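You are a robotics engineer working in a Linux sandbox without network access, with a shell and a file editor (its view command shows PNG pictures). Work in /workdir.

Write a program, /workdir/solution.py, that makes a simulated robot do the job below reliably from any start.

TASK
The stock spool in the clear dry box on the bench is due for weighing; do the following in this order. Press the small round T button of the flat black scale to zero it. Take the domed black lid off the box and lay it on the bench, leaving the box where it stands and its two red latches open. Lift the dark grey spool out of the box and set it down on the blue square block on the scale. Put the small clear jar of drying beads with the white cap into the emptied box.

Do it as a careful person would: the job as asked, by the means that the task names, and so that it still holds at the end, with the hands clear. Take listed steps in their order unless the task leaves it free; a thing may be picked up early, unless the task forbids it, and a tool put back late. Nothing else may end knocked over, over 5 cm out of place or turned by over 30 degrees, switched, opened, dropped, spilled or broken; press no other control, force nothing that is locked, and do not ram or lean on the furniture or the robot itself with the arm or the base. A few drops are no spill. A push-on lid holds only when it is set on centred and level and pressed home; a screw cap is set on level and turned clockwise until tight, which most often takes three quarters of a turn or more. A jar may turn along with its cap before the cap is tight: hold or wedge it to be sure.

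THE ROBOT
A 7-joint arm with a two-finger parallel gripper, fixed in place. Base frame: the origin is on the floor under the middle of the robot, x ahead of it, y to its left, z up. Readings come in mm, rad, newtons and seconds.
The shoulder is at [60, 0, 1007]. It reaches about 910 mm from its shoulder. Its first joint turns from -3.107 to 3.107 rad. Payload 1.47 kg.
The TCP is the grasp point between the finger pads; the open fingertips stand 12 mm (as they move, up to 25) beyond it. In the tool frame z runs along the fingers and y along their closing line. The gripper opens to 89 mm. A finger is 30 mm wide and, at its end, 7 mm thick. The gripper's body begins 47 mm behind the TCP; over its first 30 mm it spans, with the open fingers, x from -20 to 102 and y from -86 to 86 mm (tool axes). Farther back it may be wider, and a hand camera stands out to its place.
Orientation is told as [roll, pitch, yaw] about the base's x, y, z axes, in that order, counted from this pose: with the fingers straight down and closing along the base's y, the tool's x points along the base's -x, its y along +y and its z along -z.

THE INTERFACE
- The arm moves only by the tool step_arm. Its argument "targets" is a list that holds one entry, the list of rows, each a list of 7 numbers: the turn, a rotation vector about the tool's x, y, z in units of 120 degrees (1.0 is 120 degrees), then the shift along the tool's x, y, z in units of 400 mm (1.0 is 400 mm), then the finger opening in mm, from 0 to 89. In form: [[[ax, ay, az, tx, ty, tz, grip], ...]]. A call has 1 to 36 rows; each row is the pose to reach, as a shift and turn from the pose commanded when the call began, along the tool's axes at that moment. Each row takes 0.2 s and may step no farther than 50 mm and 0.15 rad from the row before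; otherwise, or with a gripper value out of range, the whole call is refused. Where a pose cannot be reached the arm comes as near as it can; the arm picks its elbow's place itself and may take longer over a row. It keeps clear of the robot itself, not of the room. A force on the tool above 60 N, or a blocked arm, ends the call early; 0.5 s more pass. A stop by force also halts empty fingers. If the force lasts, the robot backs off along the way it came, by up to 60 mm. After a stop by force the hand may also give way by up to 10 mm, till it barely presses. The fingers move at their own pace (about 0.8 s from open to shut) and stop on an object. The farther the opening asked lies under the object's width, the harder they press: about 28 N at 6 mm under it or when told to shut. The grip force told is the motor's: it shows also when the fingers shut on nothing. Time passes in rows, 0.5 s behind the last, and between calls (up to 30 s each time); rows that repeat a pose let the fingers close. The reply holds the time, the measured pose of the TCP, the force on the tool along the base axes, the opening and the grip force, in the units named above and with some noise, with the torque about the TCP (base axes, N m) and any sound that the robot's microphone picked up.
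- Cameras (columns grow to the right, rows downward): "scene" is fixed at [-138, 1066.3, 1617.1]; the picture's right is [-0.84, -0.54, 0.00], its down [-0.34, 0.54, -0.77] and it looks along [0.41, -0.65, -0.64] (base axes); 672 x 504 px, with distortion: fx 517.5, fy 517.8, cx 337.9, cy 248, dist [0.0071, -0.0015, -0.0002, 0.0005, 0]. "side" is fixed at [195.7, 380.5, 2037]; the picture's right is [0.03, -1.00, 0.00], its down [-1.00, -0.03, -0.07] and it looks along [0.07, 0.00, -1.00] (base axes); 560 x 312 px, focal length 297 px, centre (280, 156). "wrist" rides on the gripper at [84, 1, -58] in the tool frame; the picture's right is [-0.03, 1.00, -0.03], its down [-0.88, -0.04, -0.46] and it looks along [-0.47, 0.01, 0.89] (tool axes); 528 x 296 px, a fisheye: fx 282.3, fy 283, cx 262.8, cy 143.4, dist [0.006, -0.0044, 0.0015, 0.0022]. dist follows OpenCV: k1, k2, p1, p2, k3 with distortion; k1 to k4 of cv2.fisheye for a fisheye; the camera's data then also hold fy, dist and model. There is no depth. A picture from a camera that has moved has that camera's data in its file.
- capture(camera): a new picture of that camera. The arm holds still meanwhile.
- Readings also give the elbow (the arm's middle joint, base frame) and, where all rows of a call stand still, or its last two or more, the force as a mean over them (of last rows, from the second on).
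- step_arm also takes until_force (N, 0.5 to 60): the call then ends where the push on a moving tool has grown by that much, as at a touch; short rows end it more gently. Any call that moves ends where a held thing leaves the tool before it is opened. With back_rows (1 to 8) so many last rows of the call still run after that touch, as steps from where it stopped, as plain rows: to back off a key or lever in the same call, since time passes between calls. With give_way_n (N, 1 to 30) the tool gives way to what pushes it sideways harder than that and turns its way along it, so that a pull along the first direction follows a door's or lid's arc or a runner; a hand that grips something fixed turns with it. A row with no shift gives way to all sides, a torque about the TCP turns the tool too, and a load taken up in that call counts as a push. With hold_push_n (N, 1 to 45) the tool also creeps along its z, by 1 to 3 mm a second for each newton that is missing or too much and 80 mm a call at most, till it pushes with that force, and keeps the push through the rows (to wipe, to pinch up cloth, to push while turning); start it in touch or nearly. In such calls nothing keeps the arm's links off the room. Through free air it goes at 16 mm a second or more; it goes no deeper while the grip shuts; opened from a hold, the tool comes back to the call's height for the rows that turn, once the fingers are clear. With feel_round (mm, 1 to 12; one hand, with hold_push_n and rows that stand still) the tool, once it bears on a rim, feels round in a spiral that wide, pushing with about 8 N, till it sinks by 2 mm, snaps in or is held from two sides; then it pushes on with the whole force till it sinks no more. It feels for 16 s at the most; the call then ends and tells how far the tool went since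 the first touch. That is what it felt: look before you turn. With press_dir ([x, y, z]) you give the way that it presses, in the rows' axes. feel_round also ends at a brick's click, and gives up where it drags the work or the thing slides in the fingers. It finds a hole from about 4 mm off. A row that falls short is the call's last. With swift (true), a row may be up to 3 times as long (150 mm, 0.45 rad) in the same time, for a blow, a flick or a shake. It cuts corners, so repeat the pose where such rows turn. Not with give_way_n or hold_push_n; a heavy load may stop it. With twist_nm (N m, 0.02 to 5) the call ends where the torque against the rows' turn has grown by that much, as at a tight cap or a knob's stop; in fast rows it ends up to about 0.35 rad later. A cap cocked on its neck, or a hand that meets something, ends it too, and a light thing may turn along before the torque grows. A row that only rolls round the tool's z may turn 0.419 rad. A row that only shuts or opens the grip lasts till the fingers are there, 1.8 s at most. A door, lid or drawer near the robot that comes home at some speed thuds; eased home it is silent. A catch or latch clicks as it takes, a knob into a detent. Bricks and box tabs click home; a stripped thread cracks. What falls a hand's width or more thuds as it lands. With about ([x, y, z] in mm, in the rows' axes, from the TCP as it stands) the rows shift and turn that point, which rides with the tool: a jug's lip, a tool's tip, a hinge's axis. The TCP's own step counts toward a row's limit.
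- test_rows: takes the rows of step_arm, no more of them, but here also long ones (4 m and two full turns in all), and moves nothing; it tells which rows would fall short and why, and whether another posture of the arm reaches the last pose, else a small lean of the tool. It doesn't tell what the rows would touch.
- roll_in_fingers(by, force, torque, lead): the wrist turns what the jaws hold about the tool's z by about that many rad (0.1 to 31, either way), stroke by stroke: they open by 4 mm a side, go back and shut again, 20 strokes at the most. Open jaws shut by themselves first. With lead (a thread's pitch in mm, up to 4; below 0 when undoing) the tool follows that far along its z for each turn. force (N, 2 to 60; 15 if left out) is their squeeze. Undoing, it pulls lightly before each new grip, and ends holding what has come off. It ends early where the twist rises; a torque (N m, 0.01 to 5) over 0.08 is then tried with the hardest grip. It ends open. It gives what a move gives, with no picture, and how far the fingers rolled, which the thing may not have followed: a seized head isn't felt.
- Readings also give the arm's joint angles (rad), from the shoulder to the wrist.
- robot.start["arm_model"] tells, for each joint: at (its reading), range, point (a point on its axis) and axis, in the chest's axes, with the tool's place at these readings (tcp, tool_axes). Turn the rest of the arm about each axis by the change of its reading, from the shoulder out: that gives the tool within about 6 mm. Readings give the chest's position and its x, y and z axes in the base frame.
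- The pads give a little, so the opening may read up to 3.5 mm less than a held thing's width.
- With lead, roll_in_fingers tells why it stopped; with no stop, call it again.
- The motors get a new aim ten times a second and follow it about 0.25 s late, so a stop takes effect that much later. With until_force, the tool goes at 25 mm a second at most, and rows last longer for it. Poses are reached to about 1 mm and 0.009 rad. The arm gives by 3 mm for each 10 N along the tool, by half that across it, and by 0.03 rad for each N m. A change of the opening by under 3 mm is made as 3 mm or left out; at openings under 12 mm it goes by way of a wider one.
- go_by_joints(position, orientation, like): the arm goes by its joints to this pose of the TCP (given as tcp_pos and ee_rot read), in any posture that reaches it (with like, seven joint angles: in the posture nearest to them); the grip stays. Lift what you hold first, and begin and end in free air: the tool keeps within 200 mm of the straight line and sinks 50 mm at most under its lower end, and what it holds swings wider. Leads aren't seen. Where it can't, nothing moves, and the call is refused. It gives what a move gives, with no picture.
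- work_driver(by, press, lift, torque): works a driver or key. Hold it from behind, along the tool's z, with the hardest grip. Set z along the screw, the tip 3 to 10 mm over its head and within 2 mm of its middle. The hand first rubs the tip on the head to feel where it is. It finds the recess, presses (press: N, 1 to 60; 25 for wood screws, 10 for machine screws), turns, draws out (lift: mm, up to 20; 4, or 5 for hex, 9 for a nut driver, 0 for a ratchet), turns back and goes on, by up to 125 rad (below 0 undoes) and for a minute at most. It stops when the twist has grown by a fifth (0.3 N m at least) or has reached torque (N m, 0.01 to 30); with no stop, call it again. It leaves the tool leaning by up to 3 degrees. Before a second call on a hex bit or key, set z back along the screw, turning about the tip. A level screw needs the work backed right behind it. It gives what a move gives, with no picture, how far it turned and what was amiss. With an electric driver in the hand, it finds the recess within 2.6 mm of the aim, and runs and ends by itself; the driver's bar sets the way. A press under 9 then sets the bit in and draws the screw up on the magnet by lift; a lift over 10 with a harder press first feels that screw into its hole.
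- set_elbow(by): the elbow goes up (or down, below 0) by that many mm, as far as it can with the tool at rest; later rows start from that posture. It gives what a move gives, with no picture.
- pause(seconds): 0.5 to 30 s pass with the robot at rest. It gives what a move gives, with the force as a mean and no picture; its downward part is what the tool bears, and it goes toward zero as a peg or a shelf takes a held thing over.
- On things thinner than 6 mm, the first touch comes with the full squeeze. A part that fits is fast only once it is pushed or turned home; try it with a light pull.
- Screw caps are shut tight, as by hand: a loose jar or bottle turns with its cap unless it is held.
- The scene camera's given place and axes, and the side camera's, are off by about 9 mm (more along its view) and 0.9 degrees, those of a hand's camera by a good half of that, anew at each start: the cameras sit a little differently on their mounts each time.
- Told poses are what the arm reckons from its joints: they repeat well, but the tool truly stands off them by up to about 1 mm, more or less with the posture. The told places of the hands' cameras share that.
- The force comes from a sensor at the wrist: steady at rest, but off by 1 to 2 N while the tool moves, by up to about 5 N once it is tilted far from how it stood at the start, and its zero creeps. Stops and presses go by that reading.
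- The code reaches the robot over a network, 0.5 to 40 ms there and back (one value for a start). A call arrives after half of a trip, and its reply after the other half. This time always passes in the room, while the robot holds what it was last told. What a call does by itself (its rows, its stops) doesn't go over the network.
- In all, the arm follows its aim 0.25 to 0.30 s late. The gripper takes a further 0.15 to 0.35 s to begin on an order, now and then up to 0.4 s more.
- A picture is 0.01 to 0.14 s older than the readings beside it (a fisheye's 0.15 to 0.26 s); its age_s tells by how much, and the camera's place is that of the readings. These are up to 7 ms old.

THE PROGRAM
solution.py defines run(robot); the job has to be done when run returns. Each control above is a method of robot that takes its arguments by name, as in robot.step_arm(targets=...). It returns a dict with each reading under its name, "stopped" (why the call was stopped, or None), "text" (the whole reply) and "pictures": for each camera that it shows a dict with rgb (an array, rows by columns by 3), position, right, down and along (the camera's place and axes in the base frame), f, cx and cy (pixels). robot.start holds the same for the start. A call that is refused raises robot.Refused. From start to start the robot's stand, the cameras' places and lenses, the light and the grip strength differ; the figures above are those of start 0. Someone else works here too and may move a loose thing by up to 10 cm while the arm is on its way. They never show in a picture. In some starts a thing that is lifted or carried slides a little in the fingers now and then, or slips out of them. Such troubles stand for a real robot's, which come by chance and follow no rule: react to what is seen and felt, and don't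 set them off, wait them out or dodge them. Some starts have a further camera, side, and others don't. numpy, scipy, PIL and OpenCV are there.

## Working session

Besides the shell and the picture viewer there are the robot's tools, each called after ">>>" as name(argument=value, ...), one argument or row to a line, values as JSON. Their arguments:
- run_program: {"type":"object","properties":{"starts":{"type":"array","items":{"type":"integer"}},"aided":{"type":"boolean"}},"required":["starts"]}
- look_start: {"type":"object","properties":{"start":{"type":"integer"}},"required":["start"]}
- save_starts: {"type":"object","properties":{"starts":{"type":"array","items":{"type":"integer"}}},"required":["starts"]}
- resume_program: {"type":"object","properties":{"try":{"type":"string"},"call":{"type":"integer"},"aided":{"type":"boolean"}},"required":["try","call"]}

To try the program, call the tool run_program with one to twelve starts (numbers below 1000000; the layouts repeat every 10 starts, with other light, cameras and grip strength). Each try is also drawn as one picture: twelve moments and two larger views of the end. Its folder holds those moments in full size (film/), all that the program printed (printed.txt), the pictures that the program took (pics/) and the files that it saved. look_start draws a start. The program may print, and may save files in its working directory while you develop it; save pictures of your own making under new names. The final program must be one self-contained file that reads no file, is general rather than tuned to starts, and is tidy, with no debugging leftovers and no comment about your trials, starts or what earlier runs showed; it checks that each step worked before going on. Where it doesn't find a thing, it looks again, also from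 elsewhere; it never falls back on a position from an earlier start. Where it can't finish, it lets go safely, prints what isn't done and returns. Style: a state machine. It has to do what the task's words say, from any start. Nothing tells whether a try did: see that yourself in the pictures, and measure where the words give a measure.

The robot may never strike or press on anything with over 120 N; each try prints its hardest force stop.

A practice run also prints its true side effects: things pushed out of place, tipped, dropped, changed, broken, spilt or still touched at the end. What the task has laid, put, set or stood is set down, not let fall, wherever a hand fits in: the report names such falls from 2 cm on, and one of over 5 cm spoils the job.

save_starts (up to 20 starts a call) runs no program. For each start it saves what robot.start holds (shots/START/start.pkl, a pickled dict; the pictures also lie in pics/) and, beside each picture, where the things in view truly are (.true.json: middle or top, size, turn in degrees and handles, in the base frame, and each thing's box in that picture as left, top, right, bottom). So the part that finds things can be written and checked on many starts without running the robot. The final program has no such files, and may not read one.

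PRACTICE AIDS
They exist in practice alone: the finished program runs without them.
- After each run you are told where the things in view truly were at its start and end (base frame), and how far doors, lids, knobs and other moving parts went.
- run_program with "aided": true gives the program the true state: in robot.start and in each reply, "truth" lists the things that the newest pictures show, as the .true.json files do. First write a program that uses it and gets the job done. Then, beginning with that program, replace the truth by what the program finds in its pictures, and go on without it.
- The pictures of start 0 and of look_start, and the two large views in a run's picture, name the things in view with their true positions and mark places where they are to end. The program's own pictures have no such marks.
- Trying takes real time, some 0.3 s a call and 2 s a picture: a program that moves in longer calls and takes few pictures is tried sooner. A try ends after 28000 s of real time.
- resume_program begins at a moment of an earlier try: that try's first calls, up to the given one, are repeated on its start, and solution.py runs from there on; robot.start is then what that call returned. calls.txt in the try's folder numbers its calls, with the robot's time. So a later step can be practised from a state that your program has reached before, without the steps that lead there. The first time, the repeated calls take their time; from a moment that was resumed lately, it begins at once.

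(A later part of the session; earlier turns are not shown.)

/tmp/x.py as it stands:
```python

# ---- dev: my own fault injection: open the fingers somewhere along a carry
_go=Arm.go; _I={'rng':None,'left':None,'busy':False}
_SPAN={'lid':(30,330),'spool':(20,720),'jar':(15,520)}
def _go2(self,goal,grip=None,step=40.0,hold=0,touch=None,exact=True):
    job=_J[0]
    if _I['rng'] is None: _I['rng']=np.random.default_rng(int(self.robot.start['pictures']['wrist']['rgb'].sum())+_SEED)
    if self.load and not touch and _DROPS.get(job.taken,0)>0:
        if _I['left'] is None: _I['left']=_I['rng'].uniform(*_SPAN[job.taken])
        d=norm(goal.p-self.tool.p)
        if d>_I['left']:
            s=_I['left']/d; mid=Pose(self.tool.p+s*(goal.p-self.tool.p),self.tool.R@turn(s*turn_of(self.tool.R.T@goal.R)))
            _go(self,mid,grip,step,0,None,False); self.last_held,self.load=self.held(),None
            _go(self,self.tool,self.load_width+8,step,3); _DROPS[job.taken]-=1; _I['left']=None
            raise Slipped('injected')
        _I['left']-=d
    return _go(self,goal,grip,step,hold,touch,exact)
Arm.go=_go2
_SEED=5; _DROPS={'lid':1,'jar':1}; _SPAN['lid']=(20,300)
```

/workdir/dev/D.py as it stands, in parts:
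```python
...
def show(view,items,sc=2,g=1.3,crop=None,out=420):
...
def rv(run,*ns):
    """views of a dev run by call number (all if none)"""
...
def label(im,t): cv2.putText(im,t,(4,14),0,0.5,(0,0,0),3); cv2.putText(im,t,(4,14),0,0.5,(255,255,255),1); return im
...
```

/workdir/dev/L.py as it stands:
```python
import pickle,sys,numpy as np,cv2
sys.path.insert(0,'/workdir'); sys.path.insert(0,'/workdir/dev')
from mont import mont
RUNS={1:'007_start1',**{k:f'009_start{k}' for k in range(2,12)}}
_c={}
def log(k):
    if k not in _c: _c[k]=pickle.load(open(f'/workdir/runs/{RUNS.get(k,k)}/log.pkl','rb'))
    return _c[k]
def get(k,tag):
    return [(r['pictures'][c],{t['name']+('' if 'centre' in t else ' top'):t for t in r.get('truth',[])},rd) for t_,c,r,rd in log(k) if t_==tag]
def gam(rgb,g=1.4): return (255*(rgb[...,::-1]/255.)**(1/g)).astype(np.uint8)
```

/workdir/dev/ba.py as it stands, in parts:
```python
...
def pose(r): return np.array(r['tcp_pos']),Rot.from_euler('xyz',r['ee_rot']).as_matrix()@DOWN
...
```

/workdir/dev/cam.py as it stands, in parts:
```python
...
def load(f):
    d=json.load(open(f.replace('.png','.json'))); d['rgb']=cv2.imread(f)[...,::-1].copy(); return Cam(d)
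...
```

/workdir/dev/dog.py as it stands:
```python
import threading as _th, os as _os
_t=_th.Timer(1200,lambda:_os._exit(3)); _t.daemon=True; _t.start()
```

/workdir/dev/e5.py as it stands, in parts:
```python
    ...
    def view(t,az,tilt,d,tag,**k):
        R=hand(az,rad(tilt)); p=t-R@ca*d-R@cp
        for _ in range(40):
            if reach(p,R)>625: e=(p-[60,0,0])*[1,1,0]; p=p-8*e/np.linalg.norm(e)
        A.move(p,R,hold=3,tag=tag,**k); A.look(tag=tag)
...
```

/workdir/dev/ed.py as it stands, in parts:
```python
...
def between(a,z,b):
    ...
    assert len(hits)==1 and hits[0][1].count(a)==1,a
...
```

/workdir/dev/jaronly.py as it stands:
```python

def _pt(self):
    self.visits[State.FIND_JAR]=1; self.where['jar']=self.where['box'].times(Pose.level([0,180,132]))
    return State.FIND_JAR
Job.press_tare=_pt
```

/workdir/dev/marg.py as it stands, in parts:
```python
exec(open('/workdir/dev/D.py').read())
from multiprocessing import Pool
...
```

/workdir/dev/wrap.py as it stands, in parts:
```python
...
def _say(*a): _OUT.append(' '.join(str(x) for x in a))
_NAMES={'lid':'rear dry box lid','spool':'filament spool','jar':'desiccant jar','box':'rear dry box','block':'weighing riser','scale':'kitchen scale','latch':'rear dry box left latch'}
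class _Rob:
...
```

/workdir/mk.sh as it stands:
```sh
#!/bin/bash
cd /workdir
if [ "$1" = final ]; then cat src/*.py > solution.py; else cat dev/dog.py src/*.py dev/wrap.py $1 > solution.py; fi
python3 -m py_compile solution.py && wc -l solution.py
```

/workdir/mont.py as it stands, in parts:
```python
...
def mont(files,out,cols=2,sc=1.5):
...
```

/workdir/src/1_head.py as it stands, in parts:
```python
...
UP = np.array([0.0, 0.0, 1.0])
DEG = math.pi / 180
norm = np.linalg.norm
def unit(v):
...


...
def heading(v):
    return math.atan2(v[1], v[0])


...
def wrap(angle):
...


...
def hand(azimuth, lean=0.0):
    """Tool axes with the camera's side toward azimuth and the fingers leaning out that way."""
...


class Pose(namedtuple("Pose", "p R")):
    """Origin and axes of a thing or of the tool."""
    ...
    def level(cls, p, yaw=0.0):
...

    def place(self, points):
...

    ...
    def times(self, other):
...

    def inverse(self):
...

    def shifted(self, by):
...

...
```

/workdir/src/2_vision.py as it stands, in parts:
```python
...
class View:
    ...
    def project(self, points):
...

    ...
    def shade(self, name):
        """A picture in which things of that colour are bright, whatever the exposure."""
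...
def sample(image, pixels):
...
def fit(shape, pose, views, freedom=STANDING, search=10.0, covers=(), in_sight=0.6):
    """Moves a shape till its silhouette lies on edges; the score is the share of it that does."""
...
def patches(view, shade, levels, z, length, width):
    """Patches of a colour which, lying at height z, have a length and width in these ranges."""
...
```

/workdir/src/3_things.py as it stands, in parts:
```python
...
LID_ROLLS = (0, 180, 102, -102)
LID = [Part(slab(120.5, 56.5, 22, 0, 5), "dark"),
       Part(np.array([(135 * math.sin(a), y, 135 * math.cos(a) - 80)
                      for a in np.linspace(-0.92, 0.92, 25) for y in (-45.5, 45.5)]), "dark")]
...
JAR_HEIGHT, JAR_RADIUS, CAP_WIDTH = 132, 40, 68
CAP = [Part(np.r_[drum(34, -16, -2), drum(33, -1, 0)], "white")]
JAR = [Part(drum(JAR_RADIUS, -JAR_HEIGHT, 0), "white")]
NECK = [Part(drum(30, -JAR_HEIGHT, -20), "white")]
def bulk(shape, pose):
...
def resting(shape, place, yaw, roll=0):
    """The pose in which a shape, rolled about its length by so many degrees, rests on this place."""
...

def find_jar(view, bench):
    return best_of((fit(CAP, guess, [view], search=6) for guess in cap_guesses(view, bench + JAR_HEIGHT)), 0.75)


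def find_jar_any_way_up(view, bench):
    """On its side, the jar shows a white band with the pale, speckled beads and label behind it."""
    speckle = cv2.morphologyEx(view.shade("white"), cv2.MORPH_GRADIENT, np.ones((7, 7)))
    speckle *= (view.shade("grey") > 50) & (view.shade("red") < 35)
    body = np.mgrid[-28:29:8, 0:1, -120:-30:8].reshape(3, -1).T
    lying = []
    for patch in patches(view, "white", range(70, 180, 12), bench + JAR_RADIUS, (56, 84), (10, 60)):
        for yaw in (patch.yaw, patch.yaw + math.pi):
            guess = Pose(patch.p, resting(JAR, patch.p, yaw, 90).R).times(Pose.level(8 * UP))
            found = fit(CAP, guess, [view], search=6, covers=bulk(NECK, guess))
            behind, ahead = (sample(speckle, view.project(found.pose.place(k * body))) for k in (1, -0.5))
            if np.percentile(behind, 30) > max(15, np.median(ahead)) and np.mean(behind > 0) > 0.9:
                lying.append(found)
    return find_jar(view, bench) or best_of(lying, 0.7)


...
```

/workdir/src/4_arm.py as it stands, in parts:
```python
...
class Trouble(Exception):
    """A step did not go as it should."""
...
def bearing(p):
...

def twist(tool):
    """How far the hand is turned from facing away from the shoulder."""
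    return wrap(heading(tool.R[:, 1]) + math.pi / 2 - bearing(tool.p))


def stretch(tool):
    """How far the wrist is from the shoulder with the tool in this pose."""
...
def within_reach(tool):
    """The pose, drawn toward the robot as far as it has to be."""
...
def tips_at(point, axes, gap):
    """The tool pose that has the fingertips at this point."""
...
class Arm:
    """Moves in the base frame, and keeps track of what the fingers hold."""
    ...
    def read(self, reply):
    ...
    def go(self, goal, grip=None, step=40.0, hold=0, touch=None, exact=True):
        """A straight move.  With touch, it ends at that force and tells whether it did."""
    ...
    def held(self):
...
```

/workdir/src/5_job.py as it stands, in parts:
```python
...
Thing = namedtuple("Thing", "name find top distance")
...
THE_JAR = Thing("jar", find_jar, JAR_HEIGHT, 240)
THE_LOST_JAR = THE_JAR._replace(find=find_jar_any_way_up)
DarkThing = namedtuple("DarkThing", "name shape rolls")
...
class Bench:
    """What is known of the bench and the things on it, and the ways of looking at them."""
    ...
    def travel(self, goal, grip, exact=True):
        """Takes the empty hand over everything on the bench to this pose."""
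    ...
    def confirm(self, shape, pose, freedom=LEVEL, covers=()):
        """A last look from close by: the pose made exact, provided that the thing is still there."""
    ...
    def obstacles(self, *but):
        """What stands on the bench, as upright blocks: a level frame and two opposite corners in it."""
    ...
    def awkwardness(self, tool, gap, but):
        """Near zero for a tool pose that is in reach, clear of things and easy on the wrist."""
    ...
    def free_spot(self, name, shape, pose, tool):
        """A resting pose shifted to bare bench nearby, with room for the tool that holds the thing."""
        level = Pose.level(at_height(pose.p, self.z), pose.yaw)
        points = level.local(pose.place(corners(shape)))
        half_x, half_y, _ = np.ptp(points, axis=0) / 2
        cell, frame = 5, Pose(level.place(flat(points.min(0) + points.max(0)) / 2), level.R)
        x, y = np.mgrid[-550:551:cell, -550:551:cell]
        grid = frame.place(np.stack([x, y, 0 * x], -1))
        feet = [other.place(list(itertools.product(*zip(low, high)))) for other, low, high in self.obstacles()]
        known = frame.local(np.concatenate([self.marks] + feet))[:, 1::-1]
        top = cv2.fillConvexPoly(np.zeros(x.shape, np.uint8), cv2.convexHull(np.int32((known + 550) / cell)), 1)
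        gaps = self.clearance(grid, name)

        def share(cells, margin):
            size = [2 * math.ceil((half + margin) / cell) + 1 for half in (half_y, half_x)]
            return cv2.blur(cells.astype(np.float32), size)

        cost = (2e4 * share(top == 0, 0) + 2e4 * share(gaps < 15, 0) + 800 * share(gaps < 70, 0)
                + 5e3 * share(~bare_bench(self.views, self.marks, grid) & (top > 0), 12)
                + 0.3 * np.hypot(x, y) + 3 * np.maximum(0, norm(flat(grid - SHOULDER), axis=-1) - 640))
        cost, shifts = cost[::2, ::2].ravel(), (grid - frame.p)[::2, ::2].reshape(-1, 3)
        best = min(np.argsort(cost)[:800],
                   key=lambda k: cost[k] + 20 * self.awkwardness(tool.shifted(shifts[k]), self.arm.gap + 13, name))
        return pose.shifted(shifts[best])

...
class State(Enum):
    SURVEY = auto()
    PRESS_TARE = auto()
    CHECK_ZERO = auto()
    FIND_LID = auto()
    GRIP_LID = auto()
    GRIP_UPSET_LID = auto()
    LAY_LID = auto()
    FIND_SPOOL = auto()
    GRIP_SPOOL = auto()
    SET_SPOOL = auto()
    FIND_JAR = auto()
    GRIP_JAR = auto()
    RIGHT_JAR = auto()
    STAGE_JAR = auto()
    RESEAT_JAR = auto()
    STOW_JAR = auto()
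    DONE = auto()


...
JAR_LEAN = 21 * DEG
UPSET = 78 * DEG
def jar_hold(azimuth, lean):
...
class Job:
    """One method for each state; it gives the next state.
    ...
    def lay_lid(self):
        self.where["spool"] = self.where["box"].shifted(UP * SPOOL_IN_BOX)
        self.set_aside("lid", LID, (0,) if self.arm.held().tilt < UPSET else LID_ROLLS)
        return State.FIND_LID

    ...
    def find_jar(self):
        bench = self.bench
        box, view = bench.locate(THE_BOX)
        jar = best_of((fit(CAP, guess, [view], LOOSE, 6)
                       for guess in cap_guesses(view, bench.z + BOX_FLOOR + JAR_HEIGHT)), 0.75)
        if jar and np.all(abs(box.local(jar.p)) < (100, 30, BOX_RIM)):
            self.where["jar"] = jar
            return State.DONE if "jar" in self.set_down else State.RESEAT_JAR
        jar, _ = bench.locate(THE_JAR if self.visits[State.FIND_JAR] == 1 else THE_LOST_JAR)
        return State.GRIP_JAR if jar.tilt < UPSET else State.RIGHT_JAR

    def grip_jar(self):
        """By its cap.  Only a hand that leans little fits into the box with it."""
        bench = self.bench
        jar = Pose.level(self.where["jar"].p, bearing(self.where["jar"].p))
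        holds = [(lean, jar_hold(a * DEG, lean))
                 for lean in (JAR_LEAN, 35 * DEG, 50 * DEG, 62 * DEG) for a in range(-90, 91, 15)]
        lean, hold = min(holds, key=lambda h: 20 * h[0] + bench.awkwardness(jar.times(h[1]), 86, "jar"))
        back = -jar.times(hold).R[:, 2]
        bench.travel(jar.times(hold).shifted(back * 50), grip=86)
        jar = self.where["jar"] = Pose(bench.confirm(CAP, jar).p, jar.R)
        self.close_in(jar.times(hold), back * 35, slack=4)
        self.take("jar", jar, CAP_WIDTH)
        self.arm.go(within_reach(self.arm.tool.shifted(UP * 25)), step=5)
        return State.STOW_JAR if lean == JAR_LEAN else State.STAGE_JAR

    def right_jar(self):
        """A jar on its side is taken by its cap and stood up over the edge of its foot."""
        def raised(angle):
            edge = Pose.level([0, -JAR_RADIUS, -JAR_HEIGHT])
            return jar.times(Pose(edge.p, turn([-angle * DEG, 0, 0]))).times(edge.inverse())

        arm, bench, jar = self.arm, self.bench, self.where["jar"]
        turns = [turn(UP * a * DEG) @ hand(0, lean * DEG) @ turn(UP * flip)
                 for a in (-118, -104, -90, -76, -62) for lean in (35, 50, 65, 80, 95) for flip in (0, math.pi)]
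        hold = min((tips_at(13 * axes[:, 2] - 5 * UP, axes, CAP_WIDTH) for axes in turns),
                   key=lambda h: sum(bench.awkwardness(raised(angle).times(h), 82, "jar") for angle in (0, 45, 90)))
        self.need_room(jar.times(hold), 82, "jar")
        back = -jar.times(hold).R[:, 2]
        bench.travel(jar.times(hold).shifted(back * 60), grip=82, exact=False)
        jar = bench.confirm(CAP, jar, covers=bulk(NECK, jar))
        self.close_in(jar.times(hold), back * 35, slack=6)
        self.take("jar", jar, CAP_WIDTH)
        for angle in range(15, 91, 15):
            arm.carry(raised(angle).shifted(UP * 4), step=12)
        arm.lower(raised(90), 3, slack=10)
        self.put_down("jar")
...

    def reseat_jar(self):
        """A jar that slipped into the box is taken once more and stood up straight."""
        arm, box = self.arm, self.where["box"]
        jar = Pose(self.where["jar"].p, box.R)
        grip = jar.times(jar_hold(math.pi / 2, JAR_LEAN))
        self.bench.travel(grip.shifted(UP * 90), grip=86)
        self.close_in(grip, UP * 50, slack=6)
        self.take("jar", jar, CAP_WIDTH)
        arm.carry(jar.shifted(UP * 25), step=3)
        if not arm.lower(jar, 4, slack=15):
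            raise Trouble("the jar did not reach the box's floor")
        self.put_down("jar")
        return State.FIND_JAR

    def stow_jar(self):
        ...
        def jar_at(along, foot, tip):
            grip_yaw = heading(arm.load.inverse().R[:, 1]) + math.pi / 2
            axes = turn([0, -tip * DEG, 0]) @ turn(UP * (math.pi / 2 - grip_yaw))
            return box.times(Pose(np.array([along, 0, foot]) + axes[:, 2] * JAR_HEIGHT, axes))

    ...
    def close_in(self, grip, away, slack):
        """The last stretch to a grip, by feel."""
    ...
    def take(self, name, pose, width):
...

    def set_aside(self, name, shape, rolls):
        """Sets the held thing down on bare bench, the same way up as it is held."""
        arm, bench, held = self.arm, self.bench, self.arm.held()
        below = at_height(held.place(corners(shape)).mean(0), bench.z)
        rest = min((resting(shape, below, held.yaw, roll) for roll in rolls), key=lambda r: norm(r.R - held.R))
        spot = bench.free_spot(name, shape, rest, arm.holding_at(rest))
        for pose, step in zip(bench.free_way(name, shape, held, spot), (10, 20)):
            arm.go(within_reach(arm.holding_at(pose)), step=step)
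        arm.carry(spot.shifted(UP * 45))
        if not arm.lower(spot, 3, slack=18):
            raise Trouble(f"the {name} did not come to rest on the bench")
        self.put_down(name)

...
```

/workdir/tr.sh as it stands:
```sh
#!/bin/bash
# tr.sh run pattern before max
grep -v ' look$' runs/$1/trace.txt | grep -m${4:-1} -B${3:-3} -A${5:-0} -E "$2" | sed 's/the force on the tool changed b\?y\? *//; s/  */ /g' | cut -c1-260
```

```bash
cd /workdir && cat > /tmp/a.py <<'E'
exec(open('/workdir/dev/D.py').read())
np.set_printoptions(precision=0,suppress=True)
ims=[]
body = np.mgrid[-28:29:8, 0:1, -120:-30:8].reshape(3, -1).T
for r in ('028_start36','029_start38'):
    vs=[v for v in rv(r,'find_jar')[1:] if v.tool.p[2]<1200][1:3]
    for v in vs:
        c=np.array(v.T['desiccant jar']['centre']); l=np.array(v.T['jar lid']['centre']); u=unit(l-c); g=Pose(l+7.5*u,resting(JAR,l,heading(u)+math.pi/2,90).R)
        print(v.n,[(round(p.length),round(p.width)) for p in patches(v,"white",range(70,180,12),v.z+40,(30,140),(5,100)) if norm(p.p-l)<40])
        f=fit(CAP,g,[v],search=6,covers=bulk(NECK,g))
        sp=cv2.morphologyEx(v.shade("white"), cv2.MORPH_GRADIENT, np.ones((7, 7)))*((v.shade("grey") > 50) & (v.shade("red") < 35))
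        b,a=(sample(sp,v.project(f.pose.place(k*body))) for k in (1,-.5)); print(f.score,np.percentile(b,[30,50]),np.median(a),np.mean(b>0),find_jar_any_way_up(v,v.z) is not None)
        ims.append(show(v,[(CAP,f.pose)],sc=.75))
mont(ims,'v/m.png',4,1.0)
E
python3 /tmp/a.py
```

```text
48 [(71, 33), (40, 7), (68, 25), (58, 18)]
0.9722222222222222 [10. 27.] 6.929707 1.0 False
59 [(70, 36), (41, 16)]
0.9459459459459459 [11. 31.] 6.4103947 1.0 False
49 [(74, 35), (70, 25), (33, 13)]
0.9411764705882353 [10. 31.] 7.268368 0.9895833333333334 False
63 [(74, 35), (69, 27), (38, 13)]
0.9411764705882353 [12. 34.] 7.187313 1.0 False
```

View /workdir/v/m.png

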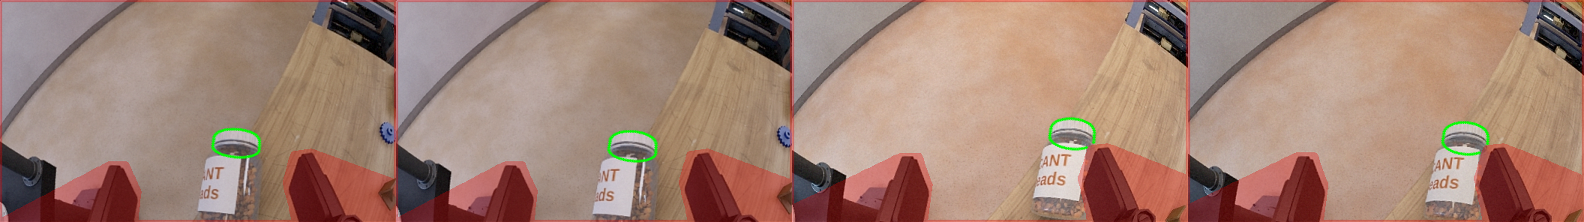

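```bash
cd /workdir && cat > /tmp/e.py <<'E'
import sys; sys.path.insert(0,'dev'); from ed import *
rep('''    speckle = cv2.morphologyEx(view.shade("white"), cv2.MORPH_GRADIENT, np.ones((7, 7)))''','''    size = math.ceil(13 * view.focal[0] / (view.pose.p[2] - bench))
    speckle = cv2.morphologyEx(view.shade("white"), cv2.MORPH_GRADIENT, np.ones((size, size)))''')
rep('np.percentile(behind, 30) > max(15, np.median(ahead))','np.percentile(behind, 40) > max(18, np.median(ahead))')
rep('THE_JAR._replace(find=find_jar_any_way_up)','Thing("jar", find_jar_any_way_up, JAR_RADIUS, 330)')
E
python3 /tmp/e.py; (cat dev/jaronly.py; echo "MOST_VISITS=5") > /tmp/x.py; ./mk.sh /tmp/x.py
```

```text
1402 solution.py
```

>>> resume_program(
  try="026_start36",
  call=141,
  aided=true,
)

```text
start 36: the program ran to its end; ended at 378 s after 105 calls; force stops 0; side effects: none; picture: runs/030_start36/film.png
truly, at the start (base frame, mm): kitchen scale tare button middle [640.0, 186.0, 874.0], slid to -0.0 (shut 0.0, open 2.0); rear dry box middle [318.0, 613.0, 942.0], turned -42.0 degrees; filament spool middle [318.0, 613.0, 963.0], turned 49.0 degrees; weighing riser top [683.0, 307.0, 903.0], turned 90.0 degrees; desiccant jar middle [98.0, 742.0, 919.0], turned -42.0 degrees; rear dry box top [318.0, 613.0, 865.0], turned -42.0 degrees; rear dry box right latch middle [377.0, 561.0, 1035.0], turned to 60.0 degrees (shut 0.0, open 60.0); rear dry box lid middle [318.0, 613.0, 1058.0], turned -42.0 degrees; rear dry box left latch middle [259.0, 666.0, 1035.0], turned to 60.0 degrees (shut 0.0, open 60.0)
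truly, at the end (base frame, mm): kitchen scale tare button middle [640.0, 186.0, 874.0], slid to -0.0 (shut 0.0, open 2.0); rear dry box middle [318.0, 613.0, 942.0], turned -42.0 degrees; filament spool middle [688.0, 312.0, 1003.0], turned -132.0 degrees; weighing riser top [683.0, 307.0, 903.0], turned 90.0 degrees; desiccant jar middle [2.0, 694.0, 895.0], turned -107.0 degrees; rear dry box top [318.0, 613.0, 865.0], turned -42.0 degrees; jar lid middle [-55.0, 712.0, 895.0], turned -107.0 degrees; rear dry box left latch middle [259.0, 666.0, 1035.0], turned to 60.0 degrees (shut 0.0, open 60.0)
truly, parts that move: kitchen scale tare button slides from 0 (shut) to 2 (open) mm: -0 at the start, -0 to -0 on the way, -0 at the end; rear dry box right latch turns from 0 (shut) to 60 (open) degrees: 60 at the start, 60 to 60 on the way, 60 at the end; rear dry box left latch turns from 0 (shut) to 60 (open) degrees: 60 at the start, 60 to 60 on the way, 60 at the end
Not done: putting the jar into the box (the arm was stopped: stopped in row 1: the arm was blocked (arm near the robot's body); the commanded pose is now the measured one).
TROUBLE right_jar Trouble("the arm was stopped: stopped in row 1: the arm was blocked (arm near the robot's bo | TROUBLE right_jar Trouble('a pose was out of reach') | TROUBLE right_jar Trouble("the arm was stopped: stopped in row 14: the arm was blocked (arm near the robot's b | TROUBLE right_jar Trouble("the arm was stopped: stopped in row 1: the arm was blocked (arm near the robot's bo
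```

>>> resume_program(
  try="026_start38",
  call=196,
  aided=true,
)

```text
start 38: the program ran to its end; ended at 562 s after 237 calls; force stops 0; side effects: drybox3 was pushed out of place; beads jar/cap was dropped, not set down; drybox3 was moved or tipped; drybox3 lid was dropped, not set down; picture: runs/031_start38/film.png
truly, at the start (base frame, mm): kitchen scale tare button middle [546.0, 225.0, 879.0], slid to -0.0 (shut 0.0, open 2.0); rear dry box middle [208.0, 640.0, 946.0], turned -39.0 degrees; filament spool middle [208.0, 640.0, 967.0], turned 51.0 degrees; weighing riser top [563.0, 347.0, 907.0], turned -94.0 degrees; desiccant jar middle [-17.0, 761.0, 923.0], turned -39.0 degrees; rear dry box top [208.0, 640.0, 869.0], turned -39.0 degrees; rear dry box right latch middle [269.0, 590.0, 1039.0], turned to 60.0 degrees (shut 0.0, open 60.0); weighing riser middle [563.0, 347.0, 892.0], turned -90.0 degrees; kitchen scale middle [558.0, 326.0, 868.0], turned -39.0 degrees
truly, at the end (base frame, mm): kitchen scale tare button middle [547.0, 224.0, 879.0], slid to -0.0 (shut 0.0, open 2.0); rear dry box middle [271.0, 696.0, 964.0], turned -26.0 degrees; filament spool middle [562.0, 340.0, 1007.0], turned 50.0 degrees; weighing riser top [567.0, 345.0, 907.0], turned -94.0 degrees; desiccant jar middle [-8.0, 823.0, 49.0], turned -41.0 degrees; rear dry box top [277.0, 708.0, 888.0], turned -26.0 degrees
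truly, parts that move: kitchen scale tare button slides from 0 (shut) to 2 (open) mm: -0 at the start, -0 to -0 on the way, -0 at the end; rear dry box right latch turns from 0 (shut) to 60 (open) degrees: 60 at the start, 60 to 60 on the way, 60 at the end; rear dry box left latch turns from 0 (shut) to 60 (open) degrees: 60 at the start, 60 to 60 on the way, 60 at the end
Not done: putting the jar into the box (the box was not found).
TROUBLE right_jar Trouble('the arm was stopped: stopped in row 5: the arm was blocked (hand on something outsi | TROUBLE find_jar Trouble('the box was not found') | TROUBLE find_jar Trouble('the box was not seen clearly') | TROUBLE find_jar Trouble('the box was not found')
```

```bash
cd /workdir && for r in 030_start36 031_start38; do grep STATE runs/$r/trace.txt | cut -c7- | tr '\n' ' '; echo; ./tr.sh $r "STATE right_jar" 0 1 17 | cut -c1-170; done
```

```text
survey find_jar right_jar find_jar right_jar find_jar right_jar find_jar right_jar withdraw 
STATE right_jar
 49 287.8 [ 87 632 1128] st 629 F [0.3, -0.2, 0.3] g 88.8 
 50 288.6 [ 86 629 1141] st 630 F [0.3, 0.1, 0.5] g 88.8 
 51 293.8 [ -77 581 1140] st 628 F [-0.2, 0.1, 0.4] g 82.0 
 52 295.9 [ -92 650 1024] st 647 F [0.0, 0.2, 0.5] g 82.0 OUT OF REACH row 4 (row 4: the arm is stretched; short by 21.0 mm and 0.0 rad)[1.934, 1.171, 1.009, 0.382, -1.73
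 53 296.6 [ -92 650 1024] st 648 F [0.0, 0.1, 0.6] g 82.0 OUT OF REACH row 1 (row 1: the arm is stretched; short by 10.0 mm and 0.0 rad)[1.95, 1.182, 1.004, 0.354, -1.744
 55 297.2 [ -92 650 1024] st 647 F [0.0, 0.0, 0.7] g 82.0 row 1: the arm was blocked (arm near th 
TROUBLE right_jar Trouble("the arm was stopped: stopped in row 1: the arm was blocked (arm near the robot's body); the commanded pose is now the measured one")
STATE find_jar
 56 298.3 [ -82 606 1084] st 627 F [-0.2, 0.0, 0.6] g 82.0 
 57 299.5 [ -76 580 1141] st 628 F [0.1, -0.1, 0.4] g 82.0 
 58 302.6 [ 230 405 1283] st 480 F [-0.2, 0.1, 0.5] g 88.8 
 59 303.6 [ 232 406 1282] st 482 F [0.0, -0.1, 0.5] g 88.8 
 60 307.5 [ 232 406 1281] st 481 F [-0.1, 0.0, 0.4] g 88.8 
 61 310.0 [ 284 576 1166] st 526 F [0.1, 0.1, 0.6] g 88.8 
 62 311.7 [ 285 577 1164] st 525 F [0.1, 0.0, 0.7] g 88.8 
 64 314.3 [ 184 611 1153] st 494 F [0.3, -0.2, 0.5] g 88.8 
 65 316.8 [ 78 628 1140] st 631 F [0.4, 0.0, 0.1] g 88.8 
survey find_jar right_jar stage_jar find_jar find_jar find_jar withdraw 
STATE right_jar
 49 351.2 [ -4 629 1135] st 627 F [0.1, -0.2, 0.0] g 88.9 
 50 354.3 [-153 684 1146] st 629 F [0.4, 0.2, 0.3] g 81.7 
 51 356.7 [-170 728 957] st 602 F [-0.2, 0.0, 0.0] g 81.7 
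 52 358.4 [-169 729 957] st 603 F [-0.2, 0.2, 0.3] g 81.7 
 54 359.6 [-169 740 936] st 609 F [-0.1, 0.3, -0.1] g 81.7 
 55 362.5 [-168 757 904] st 620 F [0.0, -0.1, 0.5] g 81.7 u3 
 56 364.3 [-168 757 904] st 621 F [0.0, -0.1, 0.7] g 68.0 
 57 365.8 [-153 753 940] st 589 F [-0.1, -0.1, -1.6] g 68.0 [jar in hand [-64. 1. 1.] tilt 74]
 58 367.4 [-130 746 966] st 558 F [0.2, 0.1, -1.7] g 68.0 [jar in hand [-64. 1. 1.] tilt 60]
 59 369.1 [-101 740 984] st 533 F [-0.5, 0.0, -1.4] g 68.0 [jar in hand [-64. 1. 1.] tilt 45]
 60 370.6 [-70 731 996] st 513 F [-0.2, 1.1, -1.5] g 68.0 [jar in hand [-63. 1. 1.] tilt 30]
 61 372.1 [ -55 725 1029] st 504 F [0.1, 0.0, 0.0] g 68.0 row 5: the arm was blocked (hand on som [jar in hand [-64. 1. 1.] tilt 19] <box moved [12. -4. 1.] tilt 0.0> <la
TROUBLE right_jar Trouble('the arm was stopped: stopped in row 5: the arm was blocked (hand on something outside); the commanded pose is now the measured one')
STATE stage_jar
 62 373.3 [ -55 724 1032] st 504 F [-0.2, 0.2, -1.3] g 68.0 [jar in hand [-64. 1. 1.] tilt 19]
 63 375.1 [ -50 622 1032] st 400 F [-0.4, 0.1, -1.9] g 68.0 [jar in hand [-64. 1. 1.] tilt 1] <box moved [51. 61. 17.] tilt 10.0> <latch moved [35. 33. 16.] tilt 0.0>
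 64 375.8 [ -51 624 1031] st 402 F [0.1, 0.4, -1.7] g 68.0 [jar in hand [-64. 1. 1.] tilt 1] <latch moved [ 2. -2. 0.] tilt 0.0>
```

```bash
cd /workdir && cat > /tmp/e.py <<'E'
import sys; sys.path.insert(0,'dev'); from ed import *
rep('    RIGHT_JAR = auto()','    GRIP_LYING_JAR = auto()')
rep('State.RIGHT_JAR','State.GRIP_LYING_JAR')
between('    def grip_jar(self):','    def reseat_jar','''    def grip_jar(self):
        """By its cap.  Only a hand that leans little fits into the box with it."""
        jar = Pose.level(self.where["jar"].p, bearing(self.where["jar"].p))
        holds = [(lean, jar_hold(a * DEG, lean))
                 for lean in (JAR_LEAN, 35 * DEG, 50 * DEG, 62 * DEG) for a in range(-90, 91, 15)]
        lean, hold = min(holds, key=lambda h: 20 * h[0] + self.bench.awkwardness(jar.times(h[1]), 86, "jar"))
        self.lift_jar(jar, hold, 86)
        return State.STOW_JAR if lean == JAR_LEAN else State.STAGE_JAR

    def grip_lying_jar(self):
        """By its cap, in one of the ways that let the hand stand it up afterwards."""
        jar = self.where["jar"]
        hands = [hand((side + roll) * DEG, lean * DEG)
                 for side, lean in ((-90, 62), (-90, 76), (-90, 90), (90, -30)) for roll in range(-28, 29, 14)]
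        hold = min((tips_at(13 * axes[:, 2] - 5 * UP, axes, CAP_WIDTH) for axes in hands),
                   key=lambda h: self.bench.awkwardness(jar.times(h), 82, "jar") + 0.02 * stretch(jar.times(h)))
        if self.bench.awkwardness(jar.times(hold), 82, "jar") > 30:
            raise Trouble("the jar lies where the hand can't take it")
        self.lift_jar(jar, hold, 82, bulk(NECK, jar))
        return State.STAGE_JAR

    def lift_jar(self, jar, hold, opening, covers=()):
        back = -jar.times(hold).R[:, 2]
        self.bench.travel(jar.times(hold).shifted(back * 50), grip=opening)
        jar = self.where["jar"] = Pose(self.bench.confirm(CAP, jar, covers=covers).p, jar.R)
        self.close_in(jar.times(hold), back * 35, slack=4)
        self.take("jar", jar, CAP_WIDTH)
        self.arm.go(within_reach(self.arm.tool.shifted(UP * 25)), step=5)

    def stage_jar(self):
        """Stands the jar where it can be taken with the grip that fits into the box."""
        self.set_aside("jar", JAR, bearing(self.arm.tool.p) - facing(self.arm.load.inverse()), (0,))
        return State.FIND_JAR

''')
rep('''def twist(tool):
    """How far the hand is turned from facing away from the shoulder."""
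    return wrap(heading(tool.R[:, 1]) + math.pi / 2 - bearing(tool.p))
''','''def facing(tool):
    return heading(tool.R[:, 1]) + math.pi / 2


def twist(tool):
    """How far the hand is turned from facing away from the shoulder."""
    return wrap(facing(tool) - bearing(tool.p))
''')
rep('''            grip_yaw = heading(arm.load.inverse().R[:, 1]) + math.pi / 2
''','')
rep('(math.pi / 2 - grip_yaw))','(math.pi / 2 - facing(arm.load.inverse())))')
rep('def set_aside(self, name, shape, rolls):','def set_aside(self, name, shape, yaw, rolls):')
rep('"""Sets the held thing down on bare bench, the same way up as it is held."""','"""Sets the held thing down on bare bench, with that one of these rolls which is nearest to its own."""')
rep('resting(shape, below, held.yaw, roll)','resting(shape, below, yaw, roll)')
rep('''        self.set_aside("lid", LID, (0,) if self.arm.held().tilt < UPSET else LID_ROLLS)''','''        lid = self.arm.held()
        self.set_aside("lid", LID, lid.yaw, (0,) if lid.tilt < UPSET else LID_ROLLS)''')
E
python3 /tmp/e.py; ./mk.sh /tmp/x.py
```

```text
1397 solution.py
```

>>> resume_program(
  try="026_start36",
  call=141,
  aided=true,
)

```text
start 36: the program ran to its end; ended at 380 s after 101 calls; force stops 0; side effects: none; picture: runs/032_start36/film.png
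truly, at the start (base frame, mm): kitchen scale tare button middle [640.0, 186.0, 874.0], slid to -0.0 (shut 0.0, open 2.0); rear dry box middle [318.0, 613.0, 942.0], turned -42.0 degrees; filament spool middle [318.0, 613.0, 963.0], turned 49.0 degrees; weighing riser top [683.0, 307.0, 903.0], turned 90.0 degrees; desiccant jar middle [98.0, 742.0, 919.0], turned -42.0 degrees; rear dry box top [318.0, 613.0, 865.0], turned -42.0 degrees; rear dry box right latch middle [377.0, 561.0, 1035.0], turned to 60.0 degrees (shut 0.0, open 60.0); rear dry box lid middle [318.0, 613.0, 1058.0], turned -42.0 degrees; rear dry box left latch middle [259.0, 666.0, 1035.0], turned to 60.0 degrees (shut 0.0, open 60.0)
truly, at the end (base frame, mm): kitchen scale tare button middle [640.0, 186.0, 874.0], slid to -0.0 (shut 0.0, open 2.0); rear dry box middle [319.0, 613.0, 942.0], turned -42.0 degrees; filament spool middle [688.0, 312.0, 1003.0], turned -132.0 degrees; weighing riser top [683.0, 307.0, 903.0], turned 90.0 degrees; desiccant jar middle [314.0, 609.0, 926.0], turned -26.0 degrees; rear dry box top [319.0, 613.0, 865.0], turned -42.0 degrees; rear dry box left latch middle [260.0, 666.0, 1035.0], turned to 60.0 degrees (shut 0.0, open 60.0); rear dry box right latch middle [379.0, 560.0, 1035.0], turned to 60.0 degrees (shut 0.0, open 60.0); jar lid middle [309.0, 606.0, 985.0], turned -26.0 degrees; rear dry box lid middle [486.0, 450.0, 884.0], turned -40.0 degrees; sanding block middle [466.0, 750.0, 870.0], turned 20.0 degrees; printed clip middle [515.0, 665.0, 863.0], turned -17.0 degrees; nail brush middle [411.0, 822.0, 872.0], turned -137.0 degrees
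truly, parts that move: kitchen scale tare button slides from 0 (shut) to 2 (open) mm: -0 at the start, -0 to -0 on the way, -0 at the end; rear dry box right latch turns from 0 (shut) to 60 (open) degrees: 60 at the start, 60 to 60 on the way, 60 at the end; rear dry box left latch turns from 0 (shut) to 60 (open) degrees: 60 at the start, 60 to 60 on the way, 60 at the end
smooth
```

>>> resume_program(
  try="026_start38",
  call=196,
  aided=true,
)

```text
start 38: the program ran to its end; ended at 455 s after 103 calls; force stops 0; side effects: drybox3 lid was dropped, not set down; picture: runs/033_start38/film.png
truly, at the start (base frame, mm): kitchen scale tare button middle [546.0, 225.0, 879.0], slid to -0.0 (shut 0.0, open 2.0); rear dry box middle [208.0, 640.0, 946.0], turned -39.0 degrees; filament spool middle [208.0, 640.0, 967.0], turned 51.0 degrees; weighing riser top [563.0, 347.0, 907.0], turned -94.0 degrees; desiccant jar middle [-17.0, 761.0, 923.0], turned -39.0 degrees; rear dry box top [208.0, 640.0, 869.0], turned -39.0 degrees; rear dry box right latch middle [269.0, 590.0, 1039.0], turned to 60.0 degrees (shut 0.0, open 60.0); weighing riser middle [563.0, 347.0, 892.0], turned -90.0 degrees; kitchen scale middle [558.0, 326.0, 868.0], turned -39.0 degrees
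truly, at the end (base frame, mm): kitchen scale tare button middle [547.0, 224.0, 879.0], slid to -0.0 (shut 0.0, open 2.0); rear dry box middle [207.0, 640.0, 946.0], turned -40.0 degrees; filament spool middle [562.0, 340.0, 1007.0], turned 50.0 degrees; weighing riser top [567.0, 345.0, 907.0], turned -94.0 degrees; desiccant jar middle [208.0, 640.0, 935.0], turned -14.0 degrees; rear dry box right latch middle [268.0, 589.0, 1039.0], turned to 60.0 degrees (shut 0.0, open 60.0); rear dry box left latch middle [146.0, 691.0, 1039.0], turned to 60.0 degrees (shut 0.0, open 60.0); jar lid middle [208.0, 640.0, 995.0], turned -14.0 degrees; rear dry box lid middle [387.0, 473.0, 888.0], turned -41.0 degrees; printed clip middle [407.0, 697.0, 867.0], turned 169.0 degrees; sanding block middle [348.0, 803.0, 874.0], turned 25.0 degrees; nail brush middle [266.0, 913.0, 876.0], turned -125.0 degrees
truly, parts that move: kitchen scale tare button slides from 0 (shut) to 2 (open) mm: -0 at the start, -0 to -0 on the way, -0 at the end; rear dry box right latch turns from 0 (shut) to 60 (open) degrees: 60 at the start, 60 to 60 on the way, 60 at the end; rear dry box left latch turns from 0 (shut) to 60 (open) degrees: 60 at the start, 60 to 60 on the way, 60 at the end
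smooth
```

```bash
cd /workdir && for r in 032_start36 033_start38; do grep STATE runs/$r/trace.txt | cut -c7- | tr '\n' ' '; echo; ./tr.sh $r "STATE stage_jar" 3 1 9 | cut -c1-150; done
```

```text
survey find_jar grip_lying_jar stage_jar find_jar grip_jar stow_jar find_jar withdraw 
 56 300.8 [-59 711 902] st 557 F [0.2, 0.0, 0.7] g 82.0 u3 
 57 302.6 [-59 711 902] st 557 F [-0.5, 0.1, 0.6] g 67.6 
 58 304.1 [-59 711 928] st 561 F [0.0, -0.1, -1.1] g 67.6 [jar in hand [-63. -2. 8.] tilt 89]
STATE stage_jar
 59 307.3 [ -59 711 1037] st 592 F [0.2, -0.4, -1.3] g 67.6 [jar in hand [-63. -2. 8.] tilt 89]
 60 311.6 [ 85 629 1028] st 373 F [0.0, -0.3, -0.9] g 67.6 [jar in hand [-64. -1. 7.] tilt 1]
 61 312.4 [ 85 629 1027] st 373 F [0.4, -0.3, -1.1] g 67.6 [jar in hand [-63. -1. 8.] tilt 1]
 62 317.1 [ 85 629 983] st 373 F [-0.2, -0.5, 0.8] g 67.6 u3 row 21: [jar in hand [-64. -1. 8.] tilt 1]
 63 318.8 [ 85 629 983] st 374 F [0.1, -0.5, 0.9] g 80.4 
 64 320.1 [ 85 629 1013] st 373 F [0.1, -0.2, 0.8] g 80.4 
 65 321.3 [ 85 629 1073] st 375 F [0.1, -0.4, 0.9] g 80.4 
 66 322.4 [ 85 628 1141] st 385 F [0.2, -0.5, 0.7] g 80.4 
STATE find_jar
survey find_jar grip_lying_jar stage_jar find_jar grip_jar stow_jar find_jar withdraw 
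 55 368.3 [-168 757 908] st 629 F [-0.1, -0.1, 0.1] g 81.7 u3 
 56 370.0 [-168 757 908] st 629 F [0.0, -0.3, 0.7] g 68.4 
 57 371.8 [-167 754 932] st 629 F [-0.1, -0.1, -2.0] g 68.4 [jar in hand [-65. -2. 9.] tilt 89]
STATE stage_jar
 58 375.2 [-158 724 1043] st 629 F [-0.2, 0.2, -2.2] g 68.4 [jar in hand [-65. -2. 8.] tilt 89]
 59 379.6 [ -26 658 1033] st 409 F [-0.8, -0.4, -1.7] g 68.4 [jar in hand [-64. -2. 8.] tilt 3]
 60 380.4 [ -27 659 1033] st 410 F [-0.6, -0.2, -1.7] g 68.4 [jar in hand [-64. -2. 9.] tilt 2]
 61 385.1 [-26 659 989] st 410 F [-0.3, 0.5, 0.0] g 68.4 u3 row 21: [jar in hand [-64. -3. 9.] tilt 2]
 62 387.2 [-26 659 989] st 410 F [0.0, 0.1, 0.4] g 81.4 <jar moved [-1. -2. -2.] tilt 0.0>
 63 388.6 [ -27 659 1019] st 410 F [-0.2, 0.0, -0.1] g 81.4 
 64 389.7 [ -27 658 1078] st 412 F [0.0, -0.1, 0.1] g 81.4 
 65 390.9 [ -27 659 1145] st 421 F [0.1, -0.4, 0.1] g 81.4 
STATE find_jar
```

```bash
cd /workdir && cat > /tmp/e.py <<'E'
import sys; sys.path.insert(0,'dev'); from ed import *
rep('for other, low, high in self.obstacles()]','for other, low, high in self.obstacles(name)]')
E
python3 /tmp/e.py; cat > /tmp/x.py <<'E'

_low=Arm.lower; _lk=Bench.look
def _low2(self,pose,force,slack):
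    if _S[0]=='set_spool': self.robot.capture(camera='scene')
    r=_low(self,pose,force,slack)
    if _S[0]=='set_spool': self.robot.capture(camera='scene'); self.robot.capture(camera='wrist')
    return r
def _lk2(self):
    if _S[0] in ('set_spool','press_tare'): self.robot.capture(camera='scene')
    return _lk(self)
Arm.lower=_low2; Bench.look=_lk2
Job.find_jar=lambda self: State.DONE
E
./mk.sh /tmp/x.py
```

```text
1403 solution.py
```

>>> run_program(
  starts=[42,45,48],
  aided=true,
)

```text
start 42: the program ran to its end; ended at 167 s after 113 calls; force stops 0; side effects: none; picture: runs/034_start42/film.png
truly, at the start (base frame, mm): kitchen scale tare button middle [589.0, 100.0, 874.0], slid to -0.0 (shut 0.0, open 2.0); rear dry box middle [319.0, 562.0, 942.0], turned -48.0 degrees; filament spool middle [319.0, 562.0, 962.0], turned 42.0 degrees; weighing riser top [643.0, 222.0, 902.0], turned 15.0 degrees; desiccant jar middle [115.0, 716.0, 919.0], turned -48.0 degrees; rear dry box left latch middle [266.0, 622.0, 1035.0], turned to 60.0 degrees (shut 0.0, open 60.0); rear dry box lid middle [319.0, 562.0, 1058.0], turned -48.0 degrees; jar lid middle [115.0, 716.0, 979.0], turned -48.0 degrees
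truly, at the end (base frame, mm): kitchen scale tare button middle [589.0, 100.0, 874.0], slid to -0.0 (shut 0.0, open 2.0); rear dry box middle [319.0, 562.0, 942.0], turned -48.0 degrees; filament spool middle [638.0, 216.0, 1003.0], turned 42.0 degrees; weighing riser top [642.0, 223.0, 902.0], turned 15.0 degrees; desiccant jar middle [115.0, 716.0, 919.0], turned -48.0 degrees; rear dry box top [319.0, 562.0, 865.0], turned -48.0 degrees; weighing riser middle [642.0, 223.0, 888.0], turned 19.0 degrees; kitchen scale middle [617.0, 198.0, 864.0], turned -48.0 degrees
truly, parts that move: kitchen scale tare button slides from 0 (shut) to 2 (open) mm: -0 at the start, -0 to 0.8 on the way, -0 at the end; rear dry box left latch turns from 0 (shut) to 60 (open) degrees: 60 at the start, 60 to 60 on the way, 60 at the end; rear dry box right latch turns from 0 (shut) to 60 (open) degrees: 60 at the start, 60 to 60 on the way, 60 at the end; tool drawer slides from 0 (shut) to 380 (open) mm: 0 at the start, 0 to 0 on the way, 0 at the end; spares drawer slides from 0 (shut) to 380 (open) mm: 0 at the start, 0 to 0 on the way, 0 at the end; dryer heat dial turns from -50 (shut) to 50 (open) degrees: -50 at the start, -50 to -50 on the way, -50 at the end
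smooth

start 45: the program ran to its end; ended at 158 s after 110 calls; force stops 0; side effects: none; picture: runs/034_start45/film.png
truly, at the start (base frame, mm): kitchen scale tare button middle [629.0, 50.0, 864.0], slid to -0.0 (shut 0.0, open 2.0); rear dry box middle [366.0, 516.0, 932.0], turned -49.0 degrees; filament spool middle [366.0, 516.0, 953.0], turned 41.0 degrees; weighing riser top [679.0, 180.0, 893.0], turned -48.0 degrees; desiccant jar middle [164.0, 672.0, 909.0], turned -49.0 degrees; rear dry box top [366.0, 516.0, 855.0], turned -49.0 degrees; rear dry box lid middle [366.0, 516.0, 1048.0], turned -49.0 degrees; rear dry box left latch middle [314.0, 576.0, 1025.0], turned to 60.0 degrees (shut 0.0, open 60.0); rear dry box right latch middle [418.0, 456.0, 1025.0], turned to 60.0 degrees (shut 0.0, open 60.0)
truly, at the end (base frame, mm): kitchen scale tare button middle [629.0, 50.0, 864.0], slid to -0.0 (shut 0.0, open 2.0); rear dry box middle [366.0, 516.0, 932.0], turned -49.0 degrees; filament spool middle [675.0, 176.0, 993.0], turned 41.0 degrees; weighing riser top [679.0, 180.0, 893.0], turned -48.0 degrees; desiccant jar middle [164.0, 672.0, 909.0], turned -49.0 degrees; rear dry box top [366.0, 516.0, 855.0], turned -49.0 degrees; weighing riser middle [679.0, 180.0, 878.0], turned -44.0 degrees; kitchen scale middle [658.0, 148.0, 854.0], turned -49.0 degrees; rear dry box right latch middle [418.0, 456.0, 1025.0], turned to 60.0 degrees (shut 0.0, open 60.0); rear dry box lid middle [508.0, 336.0, 874.0], turned -49.0 degrees
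truly, parts that move: kitchen scale tare button slides from 0 (shut) to 2 (open) mm: -0 at the start, -0 to 1.5 on the way, -0 at the end; rear dry box left latch turns from 0 (shut) to 60 (open) degrees: 60 at the start, 60 to 60 on the way, 60 at the end; rear dry box right latch turns from 0 (shut) to 60 (open) degrees: 60 at the start, 60 to 60 on the way, 60 at the end; tool drawer slides from 0 (shut) to 380 (open) mm: 0 at the start, 0 to 0 on the way, 0 at the end; spares drawer slides from 0 (shut) to 380 (open) mm: 0 at the start, 0 to 0 on the way, 0 at the end; dryer heat dial turns from -50 (shut) to 50 (open) degrees: -50 at the start, -50 to -50 on the way, -50 at the end
smooth

start 48: the program ran to its end; ended at 199 s after 131 calls; force stops 0; side effects: none; picture: runs/034_start48/film.png
truly, at the start (base frame, mm): kitchen scale tare button middle [546.0, 225.0, 879.0], slid to -0.0 (shut 0.0, open 2.0); rear dry box middle [208.0, 640.0, 946.0], turned -39.0 degrees; filament spool middle [208.0, 640.0, 967.0], turned 51.0 degrees; weighing riser top [563.0, 347.0, 907.0], turned -94.0 degrees; desiccant jar middle [-17.0, 761.0, 923.0], turned -39.0 degrees; rear dry box top [208.0, 640.0, 869.0], turned -39.0 degrees; rear dry box lid middle [208.0, 640.0, 1062.0], turned -39.0 degrees; rear dry box right latch middle [269.0, 590.0, 1039.0], turned to 60.0 degrees (shut 0.0, open 60.0); rear dry box left latch middle [147.0, 691.0, 1039.0], turned to 60.0 degrees (shut 0.0, open 60.0)
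truly, at the end (base frame, mm): kitchen scale tare button middle [546.0, 225.0, 879.0], slid to -0.0 (shut 0.0, open 2.0); rear dry box middle [210.0, 642.0, 946.0], turned -40.0 degrees; filament spool middle [560.0, 342.0, 1007.0], turned 51.0 degrees; weighing riser top [565.0, 347.0, 907.0], turned -94.0 degrees; desiccant jar middle [-17.0, 761.0, 923.0], turned -39.0 degrees; rear dry box top [210.0, 642.0, 869.0], turned -40.0 degrees; weighing riser middle [565.0, 347.0, 892.0], turned -90.0 degrees; kitchen scale middle [558.0, 326.0, 868.0], turned -39.0 degrees; rear dry box lid middle [383.0, 484.0, 888.0], turned -37.0 degrees; rear dry box right latch middle [270.0, 591.0, 1039.0], turned to 60.0 degrees (shut 0.0, open 60.0)
truly, parts that move: kitchen scale tare button slides from 0 (shut) to 2 (open) mm: -0 at the start, -0 to 2 on the way, -0 at the end; rear dry box right latch turns from 0 (shut) to 60 (open) degrees: 60 at the start, 60 to 60 on the way, 60 at the end; rear dry box left latch turns from 0 (shut) to 60 (open) degrees: 60 at the start, 60 to 60 on the way, 60 at the end; tool drawer slides from 0 (shut) to 380 (open) mm: 43.9 at the start, 43.9 to 43.9 on the way, 43.9 at the end; spares drawer slides from 0 (shut) to 380 (open) mm: 0 at the start, 0 to 0 on the way, 0 at the end; dryer heat dial turns from -50 (shut) to 50 (open) degrees: -50 at the start, -50 to -50 on the way, -50 at the end
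TROUBLE grip_lid Slipped('it slipped out of the fingers')
```

```bash
cd /workdir && cat > /tmp/a.py <<'E'
exec(open('/workdir/dev/D.py').read())
ims=[]
for run in ('034_start42','034_start45','034_start48'):
    T=rv(run)[-1].T; c=np.array(T['weighing riser']['centre'])
    for tag,cam,r,rd in log(run):
        if cam!='scene': continue
        p=r['pictures'][cam]; R=np.array([p[k] for k in('right','down','along')]); q=R@(c-p['position']); u=(q[:2]/q[2]*p['f']+[p['cx'],p['cy']])
        im=cv2.warpAffine(gam(p['rgb'],1.2),np.array([[2,0,150-2*u[0]],[0,2,170-2*u[1]]]),(300,260),flags=cv2.INTER_CUBIC); ims.append(label(im,tag))
    while len(ims)%5: ims.pop()
mont(ims,'v/m.png',5,1.0)
E
python3 /tmp/a.py
```

```text
(no output)
```

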